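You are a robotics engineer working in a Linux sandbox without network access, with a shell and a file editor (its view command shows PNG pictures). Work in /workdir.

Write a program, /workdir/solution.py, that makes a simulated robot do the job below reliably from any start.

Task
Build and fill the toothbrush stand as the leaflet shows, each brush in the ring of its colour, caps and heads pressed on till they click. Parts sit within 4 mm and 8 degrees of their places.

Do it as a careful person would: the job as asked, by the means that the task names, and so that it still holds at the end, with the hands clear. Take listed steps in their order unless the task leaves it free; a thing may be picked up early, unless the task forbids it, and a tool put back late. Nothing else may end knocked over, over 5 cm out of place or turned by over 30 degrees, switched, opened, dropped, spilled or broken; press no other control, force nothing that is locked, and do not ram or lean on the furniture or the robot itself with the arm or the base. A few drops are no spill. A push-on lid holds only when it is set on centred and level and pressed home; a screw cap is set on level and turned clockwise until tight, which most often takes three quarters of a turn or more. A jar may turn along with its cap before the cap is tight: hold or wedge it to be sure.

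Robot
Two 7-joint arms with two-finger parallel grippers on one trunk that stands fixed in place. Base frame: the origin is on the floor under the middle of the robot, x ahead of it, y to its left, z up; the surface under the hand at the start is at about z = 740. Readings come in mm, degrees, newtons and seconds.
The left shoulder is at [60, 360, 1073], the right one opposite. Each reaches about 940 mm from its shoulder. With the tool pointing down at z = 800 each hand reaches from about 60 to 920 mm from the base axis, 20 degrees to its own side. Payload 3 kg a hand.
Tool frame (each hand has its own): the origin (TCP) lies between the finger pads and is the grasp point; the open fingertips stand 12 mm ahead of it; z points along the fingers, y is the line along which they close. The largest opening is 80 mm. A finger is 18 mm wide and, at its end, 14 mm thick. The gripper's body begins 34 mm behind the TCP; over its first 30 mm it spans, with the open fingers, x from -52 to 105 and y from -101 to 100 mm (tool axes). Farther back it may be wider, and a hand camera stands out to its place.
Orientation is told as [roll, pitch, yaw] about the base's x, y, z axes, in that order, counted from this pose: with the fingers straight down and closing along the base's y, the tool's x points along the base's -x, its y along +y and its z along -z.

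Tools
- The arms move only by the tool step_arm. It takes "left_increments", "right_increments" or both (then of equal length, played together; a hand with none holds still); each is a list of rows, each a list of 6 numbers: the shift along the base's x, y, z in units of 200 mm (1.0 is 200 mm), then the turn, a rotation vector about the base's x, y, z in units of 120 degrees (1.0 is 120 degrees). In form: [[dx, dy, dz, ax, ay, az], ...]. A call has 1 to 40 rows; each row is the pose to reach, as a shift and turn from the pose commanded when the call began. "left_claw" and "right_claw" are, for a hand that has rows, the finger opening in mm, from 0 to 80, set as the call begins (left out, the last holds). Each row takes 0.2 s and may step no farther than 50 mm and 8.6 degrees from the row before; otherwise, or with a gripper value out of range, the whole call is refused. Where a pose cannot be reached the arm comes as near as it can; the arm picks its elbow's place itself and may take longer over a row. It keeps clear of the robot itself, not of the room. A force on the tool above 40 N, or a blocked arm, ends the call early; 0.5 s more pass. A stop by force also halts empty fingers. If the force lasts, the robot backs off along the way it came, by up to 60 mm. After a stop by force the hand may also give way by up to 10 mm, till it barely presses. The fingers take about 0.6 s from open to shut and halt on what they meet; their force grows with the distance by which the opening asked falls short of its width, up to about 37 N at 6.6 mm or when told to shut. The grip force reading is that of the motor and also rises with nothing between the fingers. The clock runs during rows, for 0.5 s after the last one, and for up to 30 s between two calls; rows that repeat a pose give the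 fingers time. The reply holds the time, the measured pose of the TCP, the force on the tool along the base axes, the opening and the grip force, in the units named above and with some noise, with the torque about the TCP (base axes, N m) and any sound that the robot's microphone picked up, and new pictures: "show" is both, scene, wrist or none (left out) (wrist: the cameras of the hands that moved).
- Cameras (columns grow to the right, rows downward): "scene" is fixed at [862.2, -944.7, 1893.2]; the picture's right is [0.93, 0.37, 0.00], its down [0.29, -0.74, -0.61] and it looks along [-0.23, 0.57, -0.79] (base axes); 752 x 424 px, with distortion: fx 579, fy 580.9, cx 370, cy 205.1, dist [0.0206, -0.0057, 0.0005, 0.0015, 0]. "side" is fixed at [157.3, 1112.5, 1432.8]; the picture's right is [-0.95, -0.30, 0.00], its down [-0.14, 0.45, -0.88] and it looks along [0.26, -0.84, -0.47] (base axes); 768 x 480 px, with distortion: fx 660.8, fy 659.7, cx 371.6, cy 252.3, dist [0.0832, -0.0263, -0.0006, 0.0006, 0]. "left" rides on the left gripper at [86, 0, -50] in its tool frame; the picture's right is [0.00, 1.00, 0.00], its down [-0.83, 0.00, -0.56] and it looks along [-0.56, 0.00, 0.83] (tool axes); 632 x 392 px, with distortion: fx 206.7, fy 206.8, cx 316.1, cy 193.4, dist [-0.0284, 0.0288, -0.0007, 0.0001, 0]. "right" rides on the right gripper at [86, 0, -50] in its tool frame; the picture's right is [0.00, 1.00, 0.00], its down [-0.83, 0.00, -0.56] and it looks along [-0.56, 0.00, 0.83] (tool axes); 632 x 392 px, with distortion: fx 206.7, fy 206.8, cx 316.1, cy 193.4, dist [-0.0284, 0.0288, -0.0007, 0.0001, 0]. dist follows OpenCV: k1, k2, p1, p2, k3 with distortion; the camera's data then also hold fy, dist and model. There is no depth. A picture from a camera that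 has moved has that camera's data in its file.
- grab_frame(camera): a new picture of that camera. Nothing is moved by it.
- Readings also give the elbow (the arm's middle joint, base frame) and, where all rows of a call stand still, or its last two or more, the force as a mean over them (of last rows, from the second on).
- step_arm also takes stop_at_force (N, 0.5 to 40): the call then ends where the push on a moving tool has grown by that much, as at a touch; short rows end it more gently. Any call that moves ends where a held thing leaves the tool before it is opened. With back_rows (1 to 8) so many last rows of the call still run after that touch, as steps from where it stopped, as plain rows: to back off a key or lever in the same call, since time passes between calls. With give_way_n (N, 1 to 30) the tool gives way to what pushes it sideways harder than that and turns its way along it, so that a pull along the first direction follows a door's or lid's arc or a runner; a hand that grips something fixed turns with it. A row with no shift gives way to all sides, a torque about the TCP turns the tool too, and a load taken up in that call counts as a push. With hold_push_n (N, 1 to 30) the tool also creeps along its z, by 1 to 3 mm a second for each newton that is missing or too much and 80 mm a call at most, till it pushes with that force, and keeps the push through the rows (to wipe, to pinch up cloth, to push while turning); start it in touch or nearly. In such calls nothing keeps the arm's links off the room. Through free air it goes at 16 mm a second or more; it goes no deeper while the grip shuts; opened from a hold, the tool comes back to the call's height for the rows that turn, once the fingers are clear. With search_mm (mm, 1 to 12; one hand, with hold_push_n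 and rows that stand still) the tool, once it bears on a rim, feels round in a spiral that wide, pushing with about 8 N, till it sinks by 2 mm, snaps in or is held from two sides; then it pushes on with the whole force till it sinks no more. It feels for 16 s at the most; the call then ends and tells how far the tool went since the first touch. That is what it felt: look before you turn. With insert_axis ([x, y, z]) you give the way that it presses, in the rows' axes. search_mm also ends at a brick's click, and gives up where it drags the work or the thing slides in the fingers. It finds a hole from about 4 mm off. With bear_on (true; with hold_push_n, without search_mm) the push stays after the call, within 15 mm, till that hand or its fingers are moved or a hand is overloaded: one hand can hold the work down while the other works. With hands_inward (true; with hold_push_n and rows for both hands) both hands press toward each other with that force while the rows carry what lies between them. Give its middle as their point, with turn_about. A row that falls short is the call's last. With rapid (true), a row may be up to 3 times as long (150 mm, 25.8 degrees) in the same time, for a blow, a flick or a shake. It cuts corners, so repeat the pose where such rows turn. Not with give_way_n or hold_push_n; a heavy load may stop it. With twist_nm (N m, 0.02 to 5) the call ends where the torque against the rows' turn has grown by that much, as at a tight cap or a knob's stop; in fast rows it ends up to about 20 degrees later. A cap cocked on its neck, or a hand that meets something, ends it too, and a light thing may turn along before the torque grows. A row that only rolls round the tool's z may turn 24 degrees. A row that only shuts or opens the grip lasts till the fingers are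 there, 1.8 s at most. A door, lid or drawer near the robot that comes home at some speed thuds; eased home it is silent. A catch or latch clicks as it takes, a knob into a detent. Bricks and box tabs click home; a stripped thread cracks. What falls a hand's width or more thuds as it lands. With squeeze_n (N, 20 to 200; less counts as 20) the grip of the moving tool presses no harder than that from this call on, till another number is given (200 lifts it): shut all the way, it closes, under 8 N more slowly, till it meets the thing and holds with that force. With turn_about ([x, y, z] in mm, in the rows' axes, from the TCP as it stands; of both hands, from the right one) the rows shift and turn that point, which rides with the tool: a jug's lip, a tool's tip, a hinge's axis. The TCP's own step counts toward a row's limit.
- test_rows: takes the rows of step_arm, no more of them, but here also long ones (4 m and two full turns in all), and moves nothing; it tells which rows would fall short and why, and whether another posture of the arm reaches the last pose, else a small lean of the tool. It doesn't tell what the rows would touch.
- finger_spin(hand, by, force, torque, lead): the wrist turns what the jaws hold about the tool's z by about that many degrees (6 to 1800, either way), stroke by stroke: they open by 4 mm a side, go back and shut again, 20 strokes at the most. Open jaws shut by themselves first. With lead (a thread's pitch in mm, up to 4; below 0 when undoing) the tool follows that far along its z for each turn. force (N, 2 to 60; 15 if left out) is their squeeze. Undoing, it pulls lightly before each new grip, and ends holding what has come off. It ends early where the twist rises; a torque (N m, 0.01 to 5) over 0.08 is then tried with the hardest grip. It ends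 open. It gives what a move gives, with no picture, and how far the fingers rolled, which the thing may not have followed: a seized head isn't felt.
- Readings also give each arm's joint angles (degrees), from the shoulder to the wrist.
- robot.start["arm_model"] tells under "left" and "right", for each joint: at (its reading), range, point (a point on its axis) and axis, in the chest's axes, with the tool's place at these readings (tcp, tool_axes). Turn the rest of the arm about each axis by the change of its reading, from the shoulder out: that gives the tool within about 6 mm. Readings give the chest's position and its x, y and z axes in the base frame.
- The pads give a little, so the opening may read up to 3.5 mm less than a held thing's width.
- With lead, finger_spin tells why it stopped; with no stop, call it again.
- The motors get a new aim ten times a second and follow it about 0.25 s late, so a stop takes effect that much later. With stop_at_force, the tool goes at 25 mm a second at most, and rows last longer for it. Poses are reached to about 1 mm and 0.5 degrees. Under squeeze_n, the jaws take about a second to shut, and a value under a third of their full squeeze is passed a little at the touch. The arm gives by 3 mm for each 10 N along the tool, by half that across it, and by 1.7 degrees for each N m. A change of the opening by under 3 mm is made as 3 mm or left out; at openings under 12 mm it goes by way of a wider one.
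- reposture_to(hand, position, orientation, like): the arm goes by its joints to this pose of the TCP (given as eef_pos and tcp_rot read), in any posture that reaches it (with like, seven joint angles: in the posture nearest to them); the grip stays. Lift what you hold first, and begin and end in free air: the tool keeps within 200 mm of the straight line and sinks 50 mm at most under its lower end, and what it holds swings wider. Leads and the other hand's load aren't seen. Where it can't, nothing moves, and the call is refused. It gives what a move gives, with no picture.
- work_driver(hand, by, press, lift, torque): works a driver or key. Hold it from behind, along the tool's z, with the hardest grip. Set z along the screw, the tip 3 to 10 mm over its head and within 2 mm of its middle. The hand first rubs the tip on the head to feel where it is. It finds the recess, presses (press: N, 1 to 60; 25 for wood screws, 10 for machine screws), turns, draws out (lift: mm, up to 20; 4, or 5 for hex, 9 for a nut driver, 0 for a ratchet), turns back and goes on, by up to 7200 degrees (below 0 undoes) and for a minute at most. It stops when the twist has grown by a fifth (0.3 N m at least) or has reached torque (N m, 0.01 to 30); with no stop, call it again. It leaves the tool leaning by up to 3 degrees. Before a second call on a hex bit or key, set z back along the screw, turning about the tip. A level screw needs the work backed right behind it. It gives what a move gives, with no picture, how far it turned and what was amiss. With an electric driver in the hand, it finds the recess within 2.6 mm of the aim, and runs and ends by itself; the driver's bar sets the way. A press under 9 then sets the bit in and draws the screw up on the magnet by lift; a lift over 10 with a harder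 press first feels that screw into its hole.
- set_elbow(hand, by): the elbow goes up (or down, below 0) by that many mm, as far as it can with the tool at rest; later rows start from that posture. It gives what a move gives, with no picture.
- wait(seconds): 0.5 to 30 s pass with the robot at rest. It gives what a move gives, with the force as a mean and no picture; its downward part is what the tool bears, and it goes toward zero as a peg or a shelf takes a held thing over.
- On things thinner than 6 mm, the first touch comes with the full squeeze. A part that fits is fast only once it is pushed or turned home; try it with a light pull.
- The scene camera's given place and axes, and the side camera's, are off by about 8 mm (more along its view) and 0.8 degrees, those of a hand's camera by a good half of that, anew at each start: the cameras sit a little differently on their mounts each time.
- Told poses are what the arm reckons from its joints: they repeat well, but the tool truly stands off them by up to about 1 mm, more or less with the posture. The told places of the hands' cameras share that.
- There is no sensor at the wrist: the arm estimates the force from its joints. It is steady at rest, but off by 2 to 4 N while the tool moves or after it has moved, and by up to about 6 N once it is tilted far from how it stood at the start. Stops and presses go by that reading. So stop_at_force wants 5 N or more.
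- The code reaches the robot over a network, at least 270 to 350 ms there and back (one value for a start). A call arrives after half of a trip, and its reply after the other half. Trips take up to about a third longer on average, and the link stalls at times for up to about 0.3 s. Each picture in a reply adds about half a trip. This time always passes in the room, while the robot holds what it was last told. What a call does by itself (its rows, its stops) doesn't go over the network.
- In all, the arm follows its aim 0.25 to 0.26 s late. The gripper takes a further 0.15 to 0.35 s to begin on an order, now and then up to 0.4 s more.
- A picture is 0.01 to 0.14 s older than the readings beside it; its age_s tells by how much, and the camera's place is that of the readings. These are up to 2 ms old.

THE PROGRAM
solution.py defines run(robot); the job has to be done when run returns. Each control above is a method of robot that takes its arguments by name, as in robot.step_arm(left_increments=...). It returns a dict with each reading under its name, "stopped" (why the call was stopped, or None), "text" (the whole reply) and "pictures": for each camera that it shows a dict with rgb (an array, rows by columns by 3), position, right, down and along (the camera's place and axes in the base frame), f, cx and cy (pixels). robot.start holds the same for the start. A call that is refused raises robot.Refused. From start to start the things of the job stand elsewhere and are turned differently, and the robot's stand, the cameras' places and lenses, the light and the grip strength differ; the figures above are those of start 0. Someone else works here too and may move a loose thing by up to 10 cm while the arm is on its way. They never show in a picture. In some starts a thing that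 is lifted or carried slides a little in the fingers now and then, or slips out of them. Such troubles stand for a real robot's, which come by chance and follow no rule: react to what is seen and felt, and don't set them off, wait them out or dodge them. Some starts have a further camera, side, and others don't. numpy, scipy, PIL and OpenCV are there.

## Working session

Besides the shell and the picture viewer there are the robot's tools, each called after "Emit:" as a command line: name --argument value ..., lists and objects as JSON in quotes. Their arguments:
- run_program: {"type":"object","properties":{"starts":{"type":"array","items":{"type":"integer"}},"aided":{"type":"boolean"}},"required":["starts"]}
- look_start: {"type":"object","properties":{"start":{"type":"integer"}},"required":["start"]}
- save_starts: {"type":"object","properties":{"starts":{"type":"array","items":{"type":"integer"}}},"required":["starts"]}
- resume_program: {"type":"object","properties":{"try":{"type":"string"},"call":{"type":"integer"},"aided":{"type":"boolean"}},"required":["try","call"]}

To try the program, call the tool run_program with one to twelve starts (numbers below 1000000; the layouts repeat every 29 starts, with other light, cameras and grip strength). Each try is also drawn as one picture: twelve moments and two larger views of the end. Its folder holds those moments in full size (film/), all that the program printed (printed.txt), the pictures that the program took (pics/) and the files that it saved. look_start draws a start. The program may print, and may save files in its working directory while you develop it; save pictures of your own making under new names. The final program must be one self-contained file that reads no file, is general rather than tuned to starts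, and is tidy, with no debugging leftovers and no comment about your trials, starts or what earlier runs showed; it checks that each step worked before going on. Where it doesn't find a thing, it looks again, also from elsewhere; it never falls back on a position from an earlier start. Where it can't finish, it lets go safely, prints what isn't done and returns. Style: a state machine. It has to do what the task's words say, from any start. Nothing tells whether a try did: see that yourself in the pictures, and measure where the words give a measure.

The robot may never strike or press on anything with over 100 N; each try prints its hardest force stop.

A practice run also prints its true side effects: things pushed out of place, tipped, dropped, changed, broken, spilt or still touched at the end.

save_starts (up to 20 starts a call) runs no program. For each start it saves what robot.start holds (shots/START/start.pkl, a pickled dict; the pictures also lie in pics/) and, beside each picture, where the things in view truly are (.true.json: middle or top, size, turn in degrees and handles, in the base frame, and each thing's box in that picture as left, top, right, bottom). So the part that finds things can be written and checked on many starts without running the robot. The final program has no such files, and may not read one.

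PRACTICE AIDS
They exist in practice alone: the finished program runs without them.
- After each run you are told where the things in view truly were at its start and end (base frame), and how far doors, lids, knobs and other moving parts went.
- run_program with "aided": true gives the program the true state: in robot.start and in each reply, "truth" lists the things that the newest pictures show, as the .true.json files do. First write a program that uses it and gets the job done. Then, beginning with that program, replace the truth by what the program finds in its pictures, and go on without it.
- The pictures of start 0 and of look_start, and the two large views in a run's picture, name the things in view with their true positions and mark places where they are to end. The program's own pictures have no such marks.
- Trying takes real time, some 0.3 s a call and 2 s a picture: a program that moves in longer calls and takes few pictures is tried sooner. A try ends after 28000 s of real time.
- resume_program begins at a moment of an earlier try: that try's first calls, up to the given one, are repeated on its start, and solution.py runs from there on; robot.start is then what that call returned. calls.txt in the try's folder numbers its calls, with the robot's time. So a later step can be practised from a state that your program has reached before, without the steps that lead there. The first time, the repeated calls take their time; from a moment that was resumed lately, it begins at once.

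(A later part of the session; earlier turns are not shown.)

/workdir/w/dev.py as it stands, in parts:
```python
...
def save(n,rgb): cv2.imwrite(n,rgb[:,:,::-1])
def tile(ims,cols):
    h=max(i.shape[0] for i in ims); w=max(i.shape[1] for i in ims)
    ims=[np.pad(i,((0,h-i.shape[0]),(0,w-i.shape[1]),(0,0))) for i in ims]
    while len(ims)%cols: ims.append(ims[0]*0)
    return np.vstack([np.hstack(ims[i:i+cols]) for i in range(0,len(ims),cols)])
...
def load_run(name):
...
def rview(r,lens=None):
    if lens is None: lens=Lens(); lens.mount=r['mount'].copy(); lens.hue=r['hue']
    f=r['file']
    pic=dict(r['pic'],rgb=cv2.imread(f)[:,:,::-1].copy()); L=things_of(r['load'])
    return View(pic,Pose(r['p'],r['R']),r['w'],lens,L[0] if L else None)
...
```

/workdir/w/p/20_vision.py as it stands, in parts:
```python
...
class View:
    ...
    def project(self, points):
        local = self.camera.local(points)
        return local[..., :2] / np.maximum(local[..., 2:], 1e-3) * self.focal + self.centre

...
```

Emit:
run_program --starts '[123,140,135,144,136]' --aided true

```text
start 123: the program ran to its end; ended at 1023 s after 381 calls; force stops 0; side effects: none; picture: runs/018_start123/film.png
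truly, at the start (base frame, mm): bamboo base middle [808.0, -97.0, 753.0], turned -84.0 degrees; side board middle [667.0, 252.0, 784.0], turned -95.0 degrees; rinsing cup middle [582.0, 25.0, 775.0], turned 85.0 degrees; side board middle [662.0, 192.0, 784.0], turned -95.0 degrees; rinsing cup middle [550.0, 195.0, 775.0], turned 67.0 degrees; brush shelf middle [870.0, 286.0, 762.0], turned -93.0 degrees; pink brush handle middle [769.0, -428.0, 810.0], turned -94.0 degrees; green brush handle middle [776.0, -328.0, 810.0], turned -94.0 degrees; blue brush handle middle [765.0, -477.0, 810.0], turned -94.0 degrees; orange brush handle middle [772.0, -378.0, 810.0], turned -94.0 degrees; toothpaste dispenser middle [538.0, -205.0, 789.0], turned 115.0 degrees; sand timer middle [650.0, 3.0, 774.0], turned 136.0 degrees; pin cap middle [704.0, 81.0, 747.0], turned -28.0 degrees; pin cap middle [668.0, 388.0, 747.0], turned -32.0 degrees; pink brush head middle [722.0, -374.0, 778.0], turned -94.0 degrees; green brush head middle [715.0, -474.0, 778.0], turned -94.0 degrees
truly, at the end (base frame, mm): bamboo base middle [775.0, -111.0, 753.0], turned -86.0 degrees; side board middle [808.0, 13.0, 787.0], turned -86.0 degrees; rinsing cup middle [733.0, -18.0, 793.0], turned 128.0 degrees; side board middle [823.0, -231.0, 787.0], turned -86.0 degrees; rinsing cup middle [745.0, -209.0, 793.0], turned 62.0 degrees; brush shelf middle [816.0, -109.0, 811.0], turned -86.0 degrees; pink brush handle middle [811.0, -31.0, 812.0], turned -86.0 degrees; green brush handle middle [814.0, -83.0, 812.0], turned -87.0 degrees; blue brush handle middle [817.0, -135.0, 812.0], turned -87.0 degrees; orange brush handle middle [821.0, -186.0, 812.0], turned -86.0 degrees;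 toothpaste dispenser middle [738.0, -85.0, 797.0], turned 117.0 degrees; sand timer middle [741.0, -141.0, 782.0], turned 134.0 degrees; pin cap middle [823.0, -231.0, 823.0], turned -33.0 degrees; pin cap middle [808.0, 13.0, 823.0], turned -119.0 degrees; pink brush head middle [810.0, -31.0, 892.0], turned -87.0 degrees; green brush head middle [813.0, -83.0, 892.0], turned -86.0 degrees
find #36 None base [807.6 ; missed #94 shelf height 20.7 ; shift #96 shelf; shift #235 head; shift #256 head; find #323 cup cup [581.4  ; plan #337 cup ; shift #363 cup; The stand is built and filled.
| placed 17 calls 381 cpu 142

start 140: the program ran to its end; ended at 1100 s after 412 calls; force stops 0; side effects: none; picture: runs/018_start140/film.png
truly, at the start (base frame, mm): bamboo base middle [630.0, -47.0, 753.0], turned 2.0 degrees; side board middle [595.0, 187.0, 784.0], turned -87.0 degrees; rinsing cup middle [505.0, 251.0, 775.0], turned 50.0 degrees; side board middle [598.0, 127.0, 784.0], turned -87.0 degrees; rinsing cup middle [645.0, 335.0, 775.0], turned 115.0 degrees; brush shelf middle [768.0, 284.0, 762.0], turned -90.0 degrees; pink brush handle middle [679.0, -301.0, 810.0], turned -102.0 degrees; green brush handle middle [699.0, -203.0, 810.0], turned -102.0 degrees; blue brush handle middle [669.0, -350.0, 810.0], turned -102.0 degrees; orange brush handle middle [689.0, -252.0, 810.0], turned -102.0 degrees; toothpaste dispenser middle [772.0, -171.0, 789.0], turned -2.0 degrees; sand timer middle [775.0, -278.0, 774.0], turned 116.0 degrees; pin cap middle [925.0, 289.0, 747.0], turned 106.0 degrees; pin cap middle [739.0, 79.0, 747.0], turned -1.0 degrees; pink brush head middle [640.0, -242.0, 778.0], turned -102.0 degrees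; green brush head middle [620.0, -340.0, 778.0], turned -102.0 degrees
truly, at the end (base frame, mm): bamboo base middle [630.0, -47.0, 753.0], turned 2.0 degrees; side board middle [507.0, -10.0, 787.0], turned 2.0 degrees; rinsing cup middle [727.0, -79.0, 793.0], turned 47.0 degrees; side board middle [751.0, -3.0, 787.0], turned -178.0 degrees; rinsing cup middle [535.0, -85.0, 793.0], turned 87.0 degrees; brush shelf middle [629.0, -6.0, 811.0], turned 2.0 degrees; pink brush handle middle [551.0, -8.0, 812.0], turned -2.0 degrees; green brush handle middle [604.0, -8.0, 812.0], turned 0.0 degrees; blue brush handle middle [655.0, -6.0, 812.0], turned 2.0 degrees; orange brush handle middle [706.0, -4.0, 812.0], turned 1.0 degrees; toothpaste dispenser middle [603.0, -84.0, 797.0], turned -38.0 degrees; sand timer middle [660.0, -82.0, 782.0], turned 119.0 degrees; pin cap middle [751.0, -3.0, 823.0], turned 77.0 degrees; pin cap middle [507.0, -10.0, 823.0], turned 5.0 degrees; pink brush head middle [551.0, -10.0, 892.0], turned 2.0 degrees; green brush head middle [604.0, -9.0, 892.0], turned 2.0 degrees
shift #89 cap; shift #92 cap; shift #94 cap; missed #102 cap height -10.9; back_off #103 cap ; set_down #104 cap ; plan #120 cap ; shift #129 cap; set_down #129 cap ; plan #145 cap ; shift #173 cap; shift #303 head; shift #377 cup; shift #395 cup; The stand is built and filled.
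| placed 17 calls 412 cpu 161

start 135: the program ran to its end; ended at 1220 s after 468 calls; force stops 0; side effects: none; picture: runs/018_start135/film.png
truly, at the start (base frame, mm): bamboo base middle [709.0, -100.0, 753.0], turned -110.0 degrees; side board middle [617.0, 165.0, 784.0], turned -84.0 degrees; rinsing cup middle [517.0, 120.0, 775.0], turned 89.0 degrees; side board middle [623.0, 106.0, 784.0], turned -84.0 degrees; rinsing cup middle [589.0, 265.0, 775.0], turned 123.0 degrees; brush shelf middle [741.0, 210.0, 762.0], turned -85.0 degrees; pink brush handle middle [725.0, -477.0, 810.0], turned -87.0 degrees; green brush handle middle [720.0, -377.0, 810.0], turned -87.0 degrees; blue brush handle middle [727.0, -527.0, 810.0], turned -87.0 degrees; orange brush handle middle [723.0, -427.0, 810.0], turned -87.0 degrees; toothpaste dispenser middle [514.0, -48.0, 789.0], turned -110.0 degrees; sand timer middle [577.0, -324.0, 774.0], turned 132.0 degrees; pin cap middle [508.0, 205.0, 747.0], turned -49.0 degrees; pin cap middle [608.0, 352.0, 747.0], turned 18.0 degrees; pink brush head middle [672.0, -429.0, 778.0], turned -87.0 degrees; green brush head middle [677.0, -529.0, 778.0], turned -87.0 degrees
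truly, at the end (base frame, mm): bamboo base middle [709.0, -100.0, 753.0], turned -110.0 degrees; side board middle [705.0, -228.0, 787.0], turned -110.0 degrees; rinsing cup middle [642.0, -178.0, 793.0], turned 90.0 degrees; side board middle [788.0, 1.0, 787.0], turned -110.0 degrees; rinsing cup middle [708.0, 2.0, 793.0], turned 148.0 degrees; brush shelf middle [747.0, -114.0, 811.0], turned -110.0 degrees; pink brush handle middle [773.0, -41.0, 812.0], turned -109.0 degrees; green brush handle middle [755.0, -89.0, 812.0], turned -107.0 degrees; blue brush handle middle [739.0, -138.0, 812.0], turned -112.0 degrees; orange brush handle middle [721.0, -187.0, 812.0], turned -107.0 degrees; toothpaste dispenser middle [685.0, -61.0, 797.0], turned -111.0 degrees; sand timer middle [666.0, -115.0, 782.0], turned 20.0 degrees; pin cap middle [705.0, -228.0, 823.0], turned -48.0 degrees; pin cap middle [788.0, 1.0, 823.0], turned 149.0 degrees; pink brush head middle [772.0, -40.0, 892.0], turned -110.0 degrees; green brush head middle [754.0, -89.0, 892.0], turned -110.0 degrees
back_off #77 shelf ; set_down #79 shelf ; plan #96 shelf ; plan #126 shelf ; slipped #137 shelf ; find #139 shelf shelf [510.3; plan #157 shelf ; back_off #196 cap ; shift #242 handle; shift #277 handle; find #429 timer timer [ 664.; find #449 timer timer [ 664.; Not done: timer.
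| placed 16 calls 468 cpu 164

start 144: the program ran to its end; ended at 979 s after 380 calls; force stops 0; side effects: none; picture: runs/018_start144/film.png
truly, at the start (base frame, mm): bamboo base middle [683.0, -32.0, 753.0], turned -83.0 degrees; side board middle [665.0, 267.0, 784.0], turned -80.0 degrees; rinsing cup middle [493.0, 94.0, 775.0], turned 33.0 degrees; side board middle [675.0, 208.0, 784.0], turned -80.0 degrees; rinsing cup middle [575.0, 223.0, 775.0], turned -7.0 degrees; brush shelf middle [782.0, 318.0, 762.0], turned -100.0 degrees; pink brush handle middle [813.0, -372.0, 810.0], turned -103.0 degrees; green brush handle middle [835.0, -274.0, 810.0], turned -103.0 degrees; blue brush handle middle [802.0, -420.0, 810.0], turned -103.0 degrees; orange brush handle middle [824.0, -323.0, 810.0], turned -103.0 degrees; toothpaste dispenser middle [596.0, -363.0, 789.0], turned -166.0 degrees; sand timer middle [690.0, -328.0, 774.0], turned 4.0 degrees; pin cap middle [824.0, 149.0, 747.0], turned -121.0 degrees; pin cap middle [517.0, 176.0, 747.0], turned 150.0 degrees; pink brush head middle [775.0, -312.0, 778.0], turned -103.0 degrees; green brush head middle [753.0, -409.0, 778.0], turned -103.0 degrees
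truly, at the end (base frame, mm): bamboo base middle [683.0, -32.0, 753.0], turned -83.0 degrees; side board middle [708.0, 94.0, 787.0], turned -83.0 degrees; rinsing cup middle [660.0, -132.0, 793.0], turned 36.0 degrees; side board middle [738.0, -148.0, 787.0], turned -82.0 degrees; rinsing cup middle [635.0, 59.0, 793.0], turned 47.0 degrees; brush shelf middle [724.0, -27.0, 811.0], turned -83.0 degrees; pink brush handle middle [714.0, 50.0, 812.0], turned -82.0 degrees; green brush handle middle [720.0, -1.0, 812.0], turned -83.0 degrees; blue brush handle middle [727.0, -54.0, 812.0], turned -83.0 degrees; orange brush handle middle [732.0, -104.0, 812.0], turned -82.0 degrees; toothpaste dispenser middle [644.0, -10.0, 797.0], turned -167.0 degrees; sand timer middle [651.0, -64.0, 782.0], turned 32.0 degrees; pin cap middle [708.0, 94.0, 823.0], turned -115.0 degrees; pin cap middle [738.0, -148.0, 823.0], turned 102.0 degrees; pink brush head middle [713.0, 50.0, 892.0], turned -83.0 degrees; green brush head middle [719.0, -1.0, 892.0], turned -83.0 degrees
shift #304 cup; find #337 timer timer [651.5; find #358 timer timer [651.2; Not done: timer.
| placed 16 calls 380 cpu 140

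start 136: the program ran to its end; ended at 1287 s after 467 calls; force stops 0; side effects: none; picture: runs/018_start136/film.png
truly, at the start (base frame, mm): bamboo base middle [724.0, 8.0, 753.0], turned 80.0 degrees; side board middle [581.0, 300.0, 784.0], turned -77.0 degrees; rinsing cup middle [569.0, -76.0, 775.0], turned -25.0 degrees; side board middle [594.0, 242.0, 784.0], turned -77.0 degrees; rinsing cup middle [512.0, 84.0, 775.0], turned 176.0 degrees; brush shelf middle [768.0, 352.0, 762.0], turned -84.0 degrees; pink brush handle middle [800.0, -370.0, 810.0], turned -106.0 degrees; green brush handle middle [828.0, -274.0, 810.0], turned -106.0 degrees; blue brush handle middle [786.0, -418.0, 810.0], turned -106.0 degrees; orange brush handle middle [814.0, -322.0, 810.0], turned -106.0 degrees; toothpaste dispenser middle [601.0, -216.0, 789.0], turned -40.0 degrees; sand timer middle [703.0, -173.0, 774.0], turned 101.0 degrees; pin cap middle [486.0, 277.0, 747.0], turned -17.0 degrees; pin cap middle [496.0, 144.0, 747.0], turned 74.0 degrees; pink brush head middle [765.0, -308.0, 778.0], turned -106.0 degrees; green brush head middle [738.0, -404.0, 778.0], turned -106.0 degrees
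truly, at the end (base frame, mm): bamboo base middle [724.0, 8.0, 753.0], turned 80.0 degrees; side board middle [707.0, 135.0, 787.0], turned -100.0 degrees; rinsing cup middle [569.0, -76.0, 775.0], turned -25.0 degrees; side board middle [663.0, -105.0, 787.0], turned -100.0 degrees; rinsing cup middle [512.0, 84.0, 775.0], turned 176.0 degrees; brush shelf middle [685.0, 15.0, 811.0], turned 80.0 degrees; pink brush handle middle [670.0, -62.0, 812.0], turned 77.0 degrees; green brush handle middle [680.0, -10.0, 812.0], turned 80.0 degrees; blue brush handle middle [689.0, 40.0, 812.0], turned 79.0 degrees; orange brush handle middle [699.0, 92.0, 812.0], turned 79.0 degrees; toothpaste dispenser middle [601.0, -216.0, 789.0], turned -40.0 degrees; sand timer middle [480.0, 175.0, 774.0], turned 106.0 degrees; pin cap middle [663.0, -105.0, 823.0], turned 43.0 degrees; pin cap middle [707.0, 135.0, 823.0], turned 73.0 degrees; pink brush head middle [671.0, -62.0, 892.0], turned 79.0 degrees; green brush head middle [681.0, -10.0, 892.0], turned 81.0 degrees
slipped #58 board ; find #60 board board [605.8; find #75 board board [579. ; scan #90 board ; find #103 board board [580.8; find #118 board board [579.8; scan #133 board ; find #148 board board [581.3; find #165 board board [580.1; scan #182 board ; find #195 board board [581. ; plan #212 board ; shift #240 shelf; shift #298 handle; plan #463 timer ; plan #465 timer ; give_up #466 timer ; Not done: timer, dispenser, cup, cup.
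| placed 13 calls 467 cpu 195
```

```bash
cd /workdir; f(){ awk -v a="$2" -v b="$3" '{ if (match($0,/#[0-9]+/)) n=substr($0,RSTART+1,RLENGTH-1)+0; if (n>=a && n<=b) print }' runs/$1/log.txt | cut -c1-${4:-200}; }; declare -f f > w/f.sh; f 018_start136 425 470 260 | grep -v "^  fit\|^  search"
```

```text
   #425 t1129 r n1 [ 753.6 -356.4  830.5] h-36/21 e[ 0.4 -0.5  0.4] 0.5 F[0.3, 1.6, 0.9] w32.2 q3:-8    
   #426 t1133 r n14 [ 752.5 -356.1  784.3] h-36/21 e[-0.7 -0.2 -0.5] 0.3 F[0.8, -0.1, 2.1] w32.2 q3:-7 {'stop_at_force': 10}   
   #427 t1134 r n1 [ 752.7 -355.9  784.6] h-36/21 e[0.2 0.2 0.3] 0.0 F[0.6, -0.1, 2.0] w32.2 q3:-7    LOOK
   #428 t1136 r n2 [ 752.7 -355.9  784.5] h-36/21 e[ 0.   0.  -0.1] 0.0 F[0.6, -0.1, 1.9] w9.4 q3:-7    LOOK
== carry #428 ('head', 'orange', 78.0) 
   #429 t1144 r n30 [704.9  54.9 984.8] h134/21 e[ 0.9 -0.3  0.3] 0.6 F[0.8, 0.4, 0.0] w9.4 q3:14    
   #430 t1147 r n6 [699.3  93.2 954.5] h150/21 e[-0.3  0.6 -0.1] 0.4 F[0.6, -0.6, 0.0] w9.4 q3:16    LOOK
== align #430 ('head', 'orange', 78.0) 
   #431 t1148 r n2 [699.1  92.3 939.3] h149/21 e[ 0.1 -0.2  0.2] 0.1 F[1.7, -0.6, 0.3] w9.4 q3:15    LOOK
   #432 t1151 r n2 [699.1  92.2 923.5] h149/21 e[-0.  -0.2 -0.7] 0.1 F[-0.5, 0.7, 0.3] w9.2 q3:15    LOOK
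== insert #432 ('head', 'orange', 78.0) target [698.7  92.4 860.8] y79.6 l0.0
   #433 t1156 r n6 [699.3  92.1 918.3] h149/21 e[ 0.1 -0.3  0.8] 0.4 F[0.7, -0.3, 0.1] w9.2 q3:15    
== lower #433 ('head', 'orange', 78.0) height 18.9 err(tool) [ -0.    0.2 -18.9] heard False
   #434 t1160 r n22 [699.5  92.7 904.5] h149/21 e[ 0.2  0.6 12.1] 0.0 F[0.3, 0.1, 0.3] w9.2 q3:15 {'stop_at_force': 8}  18 (right hand): the force on the tool changed by as much as 
== press #434 ('head', 'orange', 78.0) height 5.1 err(tool) [-0.2 -0.5 -5.1] heard False
   #435 t1165 r n20 [700.2  93.9 899. ] h150/21 e[ 0.7  1.2 13.6] 0.5 F[-1.4, -0.6, 19.5] w9.2 q3:14 {'stop_at_force': 26} snap  
== release #435 ('head', 'orange', 78.0) height -0.4 err(tool) [-0.  -2.2  0.4] heard True
   #436 t1166 r n1 [699.7  93.7 899.1] h149/21 e[ -1.2  -1.4 -13.5] 0.5 F[-0.2, 0.8, 1.8] w9.2 q3:15    
   #437 t1168 r n2 [699.7  93.6 899. ] h149/21 e[ 0.  -0.1 -0.1] 0.1 F[-0.3, 0.9, 0.4] w32.2 q3:15    
== verify #437 ('head', 'orange', 78.0) 
   #438 t1170 r n5 [699.3  93.7 947.1] h149/21 e[-0.4  0.1 -0.3] 0.0 F[0.2, 0.1, -0.2] w32.2 q3:16    LOOK
   #439 t1172 r n4 [700.1  93.8 991.7] h149/21 e[0.4 0.2 0.3] 0.1 F[0.4, -0.2, -0.7] w32.2 q3:16    LOOK
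== next_step #439 ('head', 'orange', 78.0) 
== plan #439 ('timer', 'white', 28) 
== approach #440 ('timer', 'white', 28) timer right cost 13.1 spin None end [480. 175. 747.] tilt 0>0
   #441 t1209 r n26 [ 703.  -172.8  882.6] h-15/0 e[ 0.2 -0.3  0.2] 0.4 F[-0.7, 0.3, 0.4] w44.4 q3:-4    LOOK
   #442 t1211 r n3 [ 703.  -171.6  830.8] h-15/0 e[0.1 0.6 0.4] 0.1 F[0.2, 0.1, 0.4] w44.4 q3:-4    LOOK
== grasp #442 ('timer', 'white', 28) 
   #443 t1212 r n1 [ 702.6 -173.   826.4] h-15/0 e[-0.5 -0.7 -0.4] 0.2 F[-0.4, -0.1, 1.1] w44.4 q3:-4    
   #444 t1214 r n7 [ 702.9 -172.2  802.2] h-15/0 e[-0.2  0.1 -0.2] 0.4 F[0.9, 0.0, -0.6] w44.4 q3:-3 {'stop_at_force': 10}   
   #445 t1215 r n1 [ 702.8 -172.2  802.3] h-15/0 e[-0.1  0.   0.1] 0.0 F[1.0, 0.0, -0.7] w44.4 q3:-3    LOOK
   #446 t1218 r n2 [ 702.8 -172.2  802.3] h-15/0 e[0. 0. 0.] 0.0 F[1.0, 0.0, -0.6] w22.8 q3:-3    LOOK
== carry #446 ('timer', 'white', 28) 
   #447 t1226 r n28 [479.7 174.9 849.3] h-10/0 e[ 0.1 -0.1  0.1] 0.4 F[0.1, 0.7, -0.5] w22.8 q3:6    LOOK
   #448 t1227 r n1 [480.1 174.9 822.6] h-9/0 e[ 0.5 -0.1 -0.6] 0.2 F[-0.5, 0.9, -1.0] w22.8 q3:6    
== lower #448 ('timer', 'white', 28) height 13.4 err(tool) [ -0.4   0.  -13.4] heard False
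   #449 t1232 r n22 [480.1 175.5 802.1] h-9/0 e[0.  0.6 5.9] 0.0 F[0.8, -0.7, 0.9] w22.8 q3:6 {'stop_at_force': 8}  22 (right hand): the force on the tool changed by as much as 
== release #449 ('timer', 'white', 28) height -7.1 err(tool) [-0.3  0.6  7.1] heard False
   #450 t1234 r n2 [480.1 175.6 802.1] h-9/0 e[0.  0.1 0. ] 0.0 F[0.7, -0.6, 0.6] w43.7 q3:6    
== verify #450 ('timer', 'white', 28) 
   #451 t1236 r n4 [479.9 175.2 835.1] h-9/0 e[-0.2 -0.4 -0.3] 0.0 F[-0.1, 0.0, 0.7] w43.7 q3:6    LOOK
   #452 t1238 r n4 [480.5 175.3 879.8] h-9/0 e[ 0.4 -0.3  0.4] 0.0 F[-0.2, -0.6, -1.0] w43.7 q3:7    LOOK
== examine #452 ('timer', 'white', 28) timer [480. 175. 747.] y0.0 l0.0
   #453 t1243 r n22 [ 359.3 -679.8 1089.4] h-20/0 e[-0.7  0.2 -0.6] 0.1 F[0.0, 0.6, 0.5] w43.7 q3:-43    
   #456 t1249 l n16 [493.8 180.7 893.2] h20/20 e[-0.5  0.5 -0.6] 0.0 F[1.3, -1.4, -0.2] w79.8 q3:120    LOOK
   #458 t1254 l n14 [487.9 161.7 893.9] h-60/20 e[ 0.3 -0.1  0.1] 0.3 F[0.5, -0.3, 0.1] w79.8 q3:126    LOOK
   #460 t1258 l n14 [467.7 165.1 894.6] h-140/20 e[-0.6 -0.1  0.8] 0.4 F[0.7, -0.7, -0.5] w79.8 q3:119    LOOK
   #462 t1264 l n21 [474.8 182.3 893.6] h22/20 e[ 0.6  0.3 -0.5] 0.4 F[0.6, -3.4, 0.3] w79.8 q3:117    
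   #463 t1268 l n13 [477.2 190.1 894.2] h100/20 e[-0.2  0.1  0.4] 0.5 F[1.2, -0.9, -0.9] w79.8 q3:101    LOOK
  locate timer 0.66 [480.1 175.  809.8] y46.0 l179.1
  orient timer [480.2 174.9 808.3] y-14.1 l178.6 centre [479.5 175.  779.4] axis [-0.02, 0.0, -1.0] b0.65
== next_step #463 ('timer', 'white', 28) 
== plan #463 ('timer', 'white', 28) 
   #465 t1280 l n14 [ 359.7  680.1 1090.2] h20/0 e[-0.3  0.1  0.2] 0.3 F[0.5, -2.3, -1.0] w79.8 q3:118    
== plan #465 ('timer', 'white', 28) 
== give_up #466 ('timer', 'white', 28) 
== finish #466 ('timer', 'white', 28) 
   #467 t1287 l n1 [ 359.8  680.6 1089.2] h20/0 e[-0.2  0.6 -0.8] 0.3 F[-0.2, -0.1, 0.3] w79.8 q3:124    
```

```bash
cd /workdir; . w/f.sh; f 018_start136 52 212 230 | grep -v "^   #.*LOOK$" | head -120
```

```text
  fit board v1 d(tool)[-0.44, 0.34, -0.02] r[ 0. -0.  0.] -> [581.7 300.1 745. ] y102.7 l0.0 q0.84/87 c0.96
  fit board v2 d(tool)[0.4, 0.1, -0.04] r[ 0. -0.  0.] -> [581.7 300.5 745. ] y102.7 l0.0 q0.89/174 c0.95
== grasp #53 ('board', 'white', 122) 
   #54 t145 l n1 [582.3 300.5 840.5] h-77/0 e[ 0.6 -0.   0. ] 0.3 F[0.2, -1.7, -0.1] w63.9 q3:15    
   #55 t149 l n13 [581.4 300.3 798.4] h-77/0 e[-0.3 -0.2  1. ] 0.3 F[1.2, -1.3, 0.5] w63.9 q3:12 {'stop_at_force': 10}   
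  fit board v1 d(tool)[0.12, 0.23, -0.01] r[ 0. -0. -0.] -> [581.9 300.7 745. ] y102.7 l0.0 q0.79/80 c0.85
  fit board v3 d(tool)[-0.08, -0.06, -0.04] r[ 0. -0.  0.] -> [581.8 300.6 745. ] y102.7 l0.0 q0.89/253 c0.90
  fit board v1 d(tool)[-0.02, 0.01, -0.0] r[ 0. -0.  0.] -> [581.8 300.6 745. ] y102.7 l0.0 q0.52/56 c0.82
== carry #57 ('board', 'white', 122) 
   SLIPPED [605.2 268.1 840.3] 2.8 stopped in row 5 (left hand): the held thing left the tool; the commanded pose is now the measured one
== slipped #58 ('board', 'white', 122) 
   #59 t156 l n2 [605.2 268.  900.6] h-81/0 e[ 0.  -0.1  0.3] 0.2 F[0.4, -1.1, -2.7] w64.2 q3:18    
== next_step #60 ('board', 'white', 122) 
== find #60 ('board', 'white', 122) board [605.8 268.3 740. ] y98.5 l0.0
  search board 0.40 [579.  312.9 744.4] y-105.1 l9.4 0.2s
  search board 0.30 [691.3 148.4 758. ] y122.3 l2.9 0.2s
  search board 0.00 [  0.   0. 745.] y0.0 l90.0 0.1s
  search board 0.14 [613.9 311.  757.7] y-167.9 l91.9 0.2s
  search board 0.33 [603.2 304.8 764.1] y-78.6 l92.8 0.2s
  search board 0.39 [602.7 305.  780.6] y-78.3 l89.0 0.2s
  locate board 0.40 [579.  312.9 744.4] y-105.1 l9.4
== examine #66 ('board', 'white', 122) board [579.  312.9 744.4] y-105.1 l9.4
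   #74 t194 l n21 [592.1 313.8 909.3] h-83/10 e[ 0.5  0.1 -0.9] 0.2 F[0.1, -1.7, -0.6] w80.0 q3:15    
  search board 0.19 [561.7 290.3 741. ] y-61.6 l4.4 0.2s
  search board 0.11 [564.1 306.  753.1] y-126.1 l6.2 0.2s
  search board 0.00 [  0.   0. 745.] y0.0 l90.0 0.1s
  search board 0.12 [554.4 297.2 762.1] y16.3 l90.9 0.2s
  search board 0.25 [556.9 294.2 756.3] y93.0 l96.8 0.2s
  search board 0.36 [560.5 295.3 781.2] y103.1 l89.5 0.2s
  locate board 0.36 [560.5 295.3 781.2] y103.1 l89.5
== find #75 ('board', 'white', 122) board [579.  312.9 744.4] y-105.1 l9.4
  search board 0.21 [558.7 296.9 744.9] y-82.4 l2.3 0.2s
  search board 0.37 [582.9 301.6 761.9] y-82.8 l8.1 0.2s
  search board 0.00 [  0.   0. 745.] y0.0 l90.0 0.1s
  search board 0.12 [610.6 316.6 762.2] y-158.4 l88.5 0.2s
  search board 0.32 [556.3 295.  757.9] y99.8 l93.6 0.2s
  search board 0.39 [603.2 305.5 780.5] y-75.5 l89.8 0.2s
  locate board 0.42 [579.7 313.4 745.2] y-103.8 l10.4
== examine #81 ('board', 'white', 122) board [579.7 313.4 745.2] y-103.8 l10.4
   #89 t230 l n21 [592.5 313.9 910.8] h-83/10 e[ 0.2  0.3 -0. ] 0.3 F[1.4, -1.9, -0.3] w80.0 q3:36    
  search board 0.19 [560.3 291.  741.6] y-63.3 l3.6 0.2s
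  search board 0.09 [607.8 298.6 753.7] y78.8 l4.9 0.2s
  search board 0.00 [  0.   0. 745.] y0.0 l90.0 0.1s
  search board 0.09 [611.9 313.2 760.5] y-160.5 l84.5 0.2s
  search board 0.23 [556.4 296.3 758.4] y88.1 l100.3 0.2s
  search board 0.35 [560.5 295.4 781.1] y102.1 l89.3 0.2s
  locate board 0.35 [560.5 295.4 781.1] y102.1 l89.3
== scan #90 ('board', 'white', 122) 
   #91 t237 l n4 [ 596.6  310.2 1090.5] h-160/5 e[0.7 0.5 0.5] 0.0 F[-0.5, -1.3, -1.1] w80.0 q3:57    
   #92 t238 r n1 [ 360.1 -680.3 1089.6] h-20/0 e[ 0.3  0.7 -0.4] 0.1 F[-0.5, 0.6, -0.1] w80.0 q3:20    
   #93 t240 r n1 [ 360.  -680.1 1090.6] h-20/0 e[ 0.  -0.1  0.6] 0.2 F[-0.7, -0.3, -0.8] w80.0 q3:20    
   #98 t256 l n14 [ 360.   679.5 1090.4] h20/0 e[ 0.  -0.5  0.4] 0.4 F[-0.8, -2.0, 1.0] w80.0 q3:15    
   #103 t271 r n14 [ 360.  -679.9 1090.1] h-20/0 e[0.  0.1 0.1] 0.3 F[-0.2, 0.9, 0.0] w80.0 q3:-12    
  search board 0.13 [ 893.3 -119.7  741.3] y-173.7 l3.8 0.5s
  search board 0.25 [ 892.8 -123.5  762.8] y-147.7 l4.7 0.5s
  search board 0.41 [ 962.7 -664.2  743.6] y168.4 l92.8 0.4s
  search board 0.23 [ 930.1 -432.5  759.6] y-106.4 l92.0 0.4s
  search board 0.16 [ 893.5 -516.   760.4] y167.9 l91.5 0.5s
  search board 0.24 [ 888.  -475.1  780.2] y154.1 l89.2 0.5s
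  locate board 0.42 [580.8 313.  745.5] y-102.3 l10.0
== find #103 ('board', 'white', 122) board [580.8 313.  745.5] y-102.3 l10.0
  search board 0.32 [570.5 295.1 740.7] y-74.0 l2.5 0.2s
  search board 0.19 [560.5 290.8 754.9] y-59.2 l3.4 0.2s
  search board 0.00 [  0.   0. 745.] y0.0 l90.0 0.1s
  search board 0.16 [557.5 298.3 759.6] y15.3 l95.5 0.2s
  search board 0.34 [605.3 305.3 767.2] y-75.3 l87.5 0.2s
  search board 0.44 [560.7 295.2 779.5] y103.1 l88.9 0.2s
  locate board 0.44 [579.8 315.2 746.8] y-101.5 l11.1
== examine #109 ('board', 'white', 122) board [579.8 315.2 746.8] y-101.5 l11.1
  search board 0.13 [564.3 290.  740.2] y-38.1 l6.9 0.2s
  search board 0.25 [581.8 307.1 755.9] y-94.1 l4.2 0.2s
  search board 0.00 [  0.   0. 745.] y0.0 l90.0 0.1s
  search board 0.08 [614.6 309.6 759.9] y-167.2 l93.0 0.2s
  search board 0.23 [559.1 296.2 766.6] y103.3 l85.8 0.2s
  search board 0.38 [603.1 305.4 781.8] y-78.5 l90.4 0.2s
  locate board 0.38 [603.1 305.4 781.8] y-78.5 l90.4
== find #118 ('board', 'white', 122) board [579.8 315.2 746.8] y-101.5 l11.1
  search board 0.17 [565.4 307.2 741.7] y-119.2 l9.0 0.2s
  search board 0.27 [741.4 279.3 759.2] y-173.8 l10.4 0.2s
  search board 0.00 [  0.   0. 745.] y0.0 l90.0 0.1s
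  search board 0.09 [622.2 300.8 762.1] y176.3 l93.3 0.2s
  search board 0.37 [613.2 312.1 763. ] y-73.5 l86.9 0.2s
  search board 0.41 [561.  295.5 779.6] y103.9 l87.3 0.2s
  locate board 0.49 [580.4 314.9 745.9] y-101.6 l11.0
== examine #124 ('board', 'white', 122) board [580.4 314.9 745.9] y-101.6 l11.0
   #132 t336 l n21 [573.  303.6 911.4] h-63/20 e[ 0.4 -0.1  0.1] 0.4 F[1.8, -1.1, 0.2] w80.0 q3:38    
  search board 0.15 [570.7 289.  741.7] y-41.7 l12.3 0.2s
  search board 0.12 [565.5 286.  756.3] y-38.6 l5.9 0.2s
  search board 0.00 [  0.   0. 745.] y0.0 l90.0 0.1s
  search board 0.06 [566.7 267.4 763.9] y51.5 l86.8 0.2s
  search board 0.28 [606.9 311.2 759.3] y-69.8 l97.5 0.2s
  search board 0.37 [560.5 295.2 780.9] y102.6 l89.3 0.2s
  locate board 0.37 [560.5 295.2 780.9] y102.6 l89.3
== scan #133 ('board', 'white', 122) 
   #134 t343 l n4 [ 568.7  296.4 1090.5] h-140/20 e[-0.7  0.5  0.5] 0.1 F[0.5, -1.0, -0.3] w80.0 q3:40    
   #135 t344 r n1 [ 360.  -679.8 1090.2] h-20/0 e[0.  0.1 0.1] 0.4 F[-0.6, 0.5, -0.4] w80.0 q3:-12    
   #136 t346 r n1 [ 360.  -679.8 1090.2] h-20/0 e[0.  0.2 0.2] 0.1 F[-0.5, 0.4, -0.5] w80.0 q3:-12    
   #142 t366 l n12 [ 359.8  679.7 1089.9] h20/0 e[-0.2 -0.3 -0.1] 0.3 F[-0.1, -0.8, -0.3] w80.0 q3:117    
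   #148 t384 r n12 [ 360.6 -679.4 1090.7] h-20/0 e[0.6 0.6 0.7] 0.4 F[-1.1, 2.0, -0.3] w80.0 q3:-12    
  search board 0.07 [ 892.3 -548.7  741. ] y-169.9 l1.8 0.6s
  search board 0.20 [ 899.2 -597.7  755.8] y-1.3 l7.6 0.5s
  search board 0.29 [ 935.2 -622.3  744. ] y-114.5 l87.5 0.4s
  search board 0.24 [ 918.1 -588.2  761.7] y-115.6 l88.1 0.4s
  search board 0.19 [ 886.1 -539.2  759.9] y14.5 l91.2 0.6s
  search board 0.27 [ 900.5 -577.7  779. ] y-11.5 l94.7 0.5s
  locate board 0.43 [581.3 314.2 745.4] y-99.0 l10.7
== find #148 ('board', 'white', 122) board [581.3 314.2 745.4] y-99.0 l10.7
  search board 0.23 [564.4 306.6 741.5] y-113.0 l8.6 0.2s
  search board 0.23 [742.1 265.  759.3] y-176.6 l12.1 0.2s
  search board 0.00 [  0.   0. 745.] y0.0 l90.0 0.1s
  search board 0.10 [604.1 328.5 764.9] y-133.4 l86.0 0.2s
  search board 0.29 [560.1 294.8 765.5] y102.4 l89.4 0.2s
  search board 0.37 [560.3 294.9 780.7] y103.1 l89.3 0.2s
  locate board 0.51 [580.1 314.4 746. ] y-98.3 l10.7
== examine #155 ('board', 'white', 122) board [580.1 314.4 746. ] y-98.3 l10.7
   #164 t424 l n21 [572.2 303.2 911.8] h-63/20 e[ 0.2 -0.7  0.2] 0.2 F[0.4, -1.8, 0.4] w80.0 q3:127    
  search board 0.08 [550.7 306.7 743.5] y-117.3 l4.0 0.2s
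  search board 0.14 [560.  293.6 753.5] y-64.4 l3.5 0.2s
  search board 0.00 [  0.   0. 745.] y0.0 l90.0 0.1s
  search board 0.06 [562.  269.3 763.5] y48.5 l90.1 0.2s
```

```bash
cd /workdir/w; . f.sh; cd ..; f 018_start136 195 222 230 | grep -v "^  search" | head -50; cd w; python3 - <<'E'
from dev import *
R=load_run('018_start136')
for n in (66,74,212): 
    if n in R: print(n,[t for t in R[n]['truth'] if 'board' in t['name']])
ns=[n for n in R if 60<n<76]; print(ns)
ims=[]
for n in ns[:6]:
    v=rview(R[n]); c=v.project(np.array([581,305,780.])); M=np.array([[3,0,200-3*c[0]],[0,3,200-3*c[1]]]); ims.append(cv2.warpAffine(np.clip(v.image*1.35,0,255),M,(400,400),flags=cv2.INTER_CUBIC).clip(0,255).astype(np.uint8))
ns=[n for n in R if 455<n<465]
for n in ns[:6]:
    v=rview(R[n]); c=v.project(np.array([480,175,775.])); M=np.array([[3,0,200-3*c[0]],[0,3,200-3*c[1]]]); ims.append(cv2.warpAffine(np.clip(v.image*1.35,0,255),M,(400,400),flags=cv2.INTER_CUBIC).clip(0,255).astype(np.uint8))
save('a.png',tile(ims,5))
E
```

```text
   #195 t504 r n14 [ 359.6 -679.2 1091. ] h-20/0 e[-0.4  0.8  1. ] 0.7 F[-0.6, 0.2, 0.7] w80.0 q3:-35    
  locate board 0.45 [581.  311.9 745.8] y-95.3 l9.2
== find #195 ('board', 'white', 122) board [581.  311.9 745.8] y-95.3 l9.2
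   #198 t514 l n13 [ 568.6  299.6 1027.6] h20/20 e[-0.1  0.2 -0.6] 0.2 F[0.4, -2.2, 0.6] w80.0 q3:114    LOOK
   #200 t518 l n14 [ 584.1  291.  1029.2] h100/20 e[-0.   0.5  1. ] 0.3 F[0.6, -1.1, -0.8] w80.0 q3:106    LOOK
   #202 t524 l n24 [ 574.3  316.  1027.4] h-60/20 e[-0.5 -0.2 -0.8] 0.3 F[0.6, -1.5, 2.2] w80.0 q3:122    LOOK
  locate board 0.66 [580.2 311.8 745.4] y-93.3 l9.0
== examine #202 ('board', 'white', 122) board [580.2 311.8 745.4] y-93.3 l9.0
   #205 t530 l n6 [588.8 291.4 911.7] h-60/20 e[0.  0.3 0.5] 0.1 F[0.9, -1.4, 1.6] w80.0 q3:131    LOOK
   #207 t534 l n14 [596.2 309.5 911.5] h20/20 e[0.7 0.  0.3] 0.4 F[1.0, -3.0, 0.5] w80.0 q3:125    LOOK
   #209 t539 l n14 [578.3 319.3 911.1] h100/20 e[-0.2  0.  -0.1] 0.3 F[0.4, -1.1, -0.6] w80.0 q3:110    LOOK
   #211 t544 l n21 [572.6 302.3 910.7] h-63/20 e[ 0.3 -0.2 -0.5] 0.3 F[-0.6, -2.6, 0.7] w80.0 q3:127    
   #212 t548 l n13 [569.5 294.9 911.7] h-140/20 e[0.  0.4 0.5] 0.4 F[-1.0, -1.1, -1.0] w80.0 q3:128    LOOK
  locate board 0.59 [580.8 309.6 745.1] y-89.7 l7.3
  orient board [581.5 304.6 744.8] y-78.7 l3.6 centre [581.5 301.5 793.2] axis [-0.0, -0.06, 1.0] b0.78
== next_step #212 ('board', 'white', 122) 
== plan #212 ('board', 'white', 122) 
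== approach #214 ('board', 'white', 122) board left cost 0.3 spin 180 end [706.9 134.6 748. ] tilt 4>0
   #215 t555 l n12 [581.  300.9 898.1] h-79/4 e[-0.5 -0.4  0.2] 0.5 F[-0.3, -2.0, 0.7] w63.9 q3:135    LOOK
  fit board v1 d(tool)[-2.09, -0.34, -0.3] r[ 0.6 -1.7 -0.2] -> [581.6 302.5 745. ] y-78.6 l1.8 q0.86/86 c0.90
   #216 t557 l n3 [581.1 300.1 845.2] h-78/2 e[-0.7 -0.7 -0.6] 0.3 F[-0.3, -2.0, -0.3] w63.9 q3:140    LOOK
  fit board v2 d(tool)[-2.31, -0.26, -0.48] r[ 0.3 -2.3 -0.9] -> [581.8 300.1 745.4] y-77.7 l0.5 q0.92/172 c0.95
== grasp #216 ('board', 'white', 122) 
   #217 t558 l n1 [582.2 301.7 841.3] h-78/1 e[0.4 1.1 0.1] 0.2 F[0.0, -1.1, 0.7] w63.9 q3:140    
   #218 t562 l n13 [582.  299.7 797.6] h-78/1 e[ 0.2 -0.9 -0.2] 0.1 F[0.0, -1.6, -0.7] w63.9 q3:141 {'stop_at_force': 10}   
   #219 t563 l n1 [581.9 299.7 797.8] h-78/1 e[-0.1  0.   0.2] 0.1 F[0.0, -1.6, -0.7] w63.9 q3:141    LOOK
  fit board v1 d(tool)[-0.68, 0.1, 1.03] r[ 0.  -0.6 -0.1] -> [582.1 299.5 744.4] y-77.6 l1.1 q0.75/80 c0.98
  fit board v3 d(tool)[0.16, -0.02, -0.13] r[0.  0.6 0.2] -> [582.  299.6 744.5] y-77.7 l0.5 q0.89/246 c0.95
   #220 t565 l n2 [581.9 299.7 797.7] h-78/1 e[ 0.   0.  -0.1] 0.0 F[0.1, -1.5, -0.7] w43.5 q3:141    LOOK
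  fit board v1 d(tool)[0.0, 0.07, 0.0] r[ 0. -0.  0.] -> [582.1 299.6 744.5] y-77.8 l0.5 q0.65/56 c0.92
== carry #220 ('board', 'white', 122) 
   #221 t569 l n13 [706.8 134.9 851.2] h-100/0 e[ 0.3  0.6 -0. ] 0.3 F[0.3, -0.5, 0.3] w43.5 q3:142    LOOK
== align #221 ('board', 'white', 122) 
  fit base v1 d(tool)[0.16, -0.27, 0.0] r[-0. -0. -0.] -> [723.9   7.6 740. ] y79.6 l0.0 q0.93/284 c0.93
   #222 t570 l n2 [706.3 135.2 835.4] h-100/0 e[0.1 0.7 0.2] 0.3 F[-0.7, -1.0, -1.4] w43.5 q3:142    LOOK
  fit base v2 d(tool)[-0.1, -0.02, 0.35] r[0. 0. 0.] -> [723.9   7.5 739.6] y79.6 l0.0 q0.95/566 c0.95
66 [{'name': 'side board', 'centre': [582.0, 300.0, 784.0], 'size': [10.0, 44.0, 78.0], 'yaw': -77.0, 'tilt': 0, 'foot_top_z': [745.0, 823.0]}, {'name': 'side board', 'centre': [662.0, -105.0, 787.0], 'size': [10.0, 44.0, 78.0], 'yaw': -101.0, 'tilt': 0, 'foot_top_z': [748.0, 826.0]}]
212 [{'name': 'side board', 'centre': [582.0, 300.0, 784.0], 'size': [10.0, 44.0, 78.0], 'yaw': -77.0, 'tilt': 0, 'foot_top_z': [745.0, 823.0]}, {'name': 'side board', 'centre': [662.0, -105.0, 787.0], 'size': [10.0, 44.0, 78.0], 'yaw': -101.0, 'tilt': 0, 'foot_top_z': [748.0, 826.0]}]
[62, 64, 66, 68, 70, 72, 75]
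```

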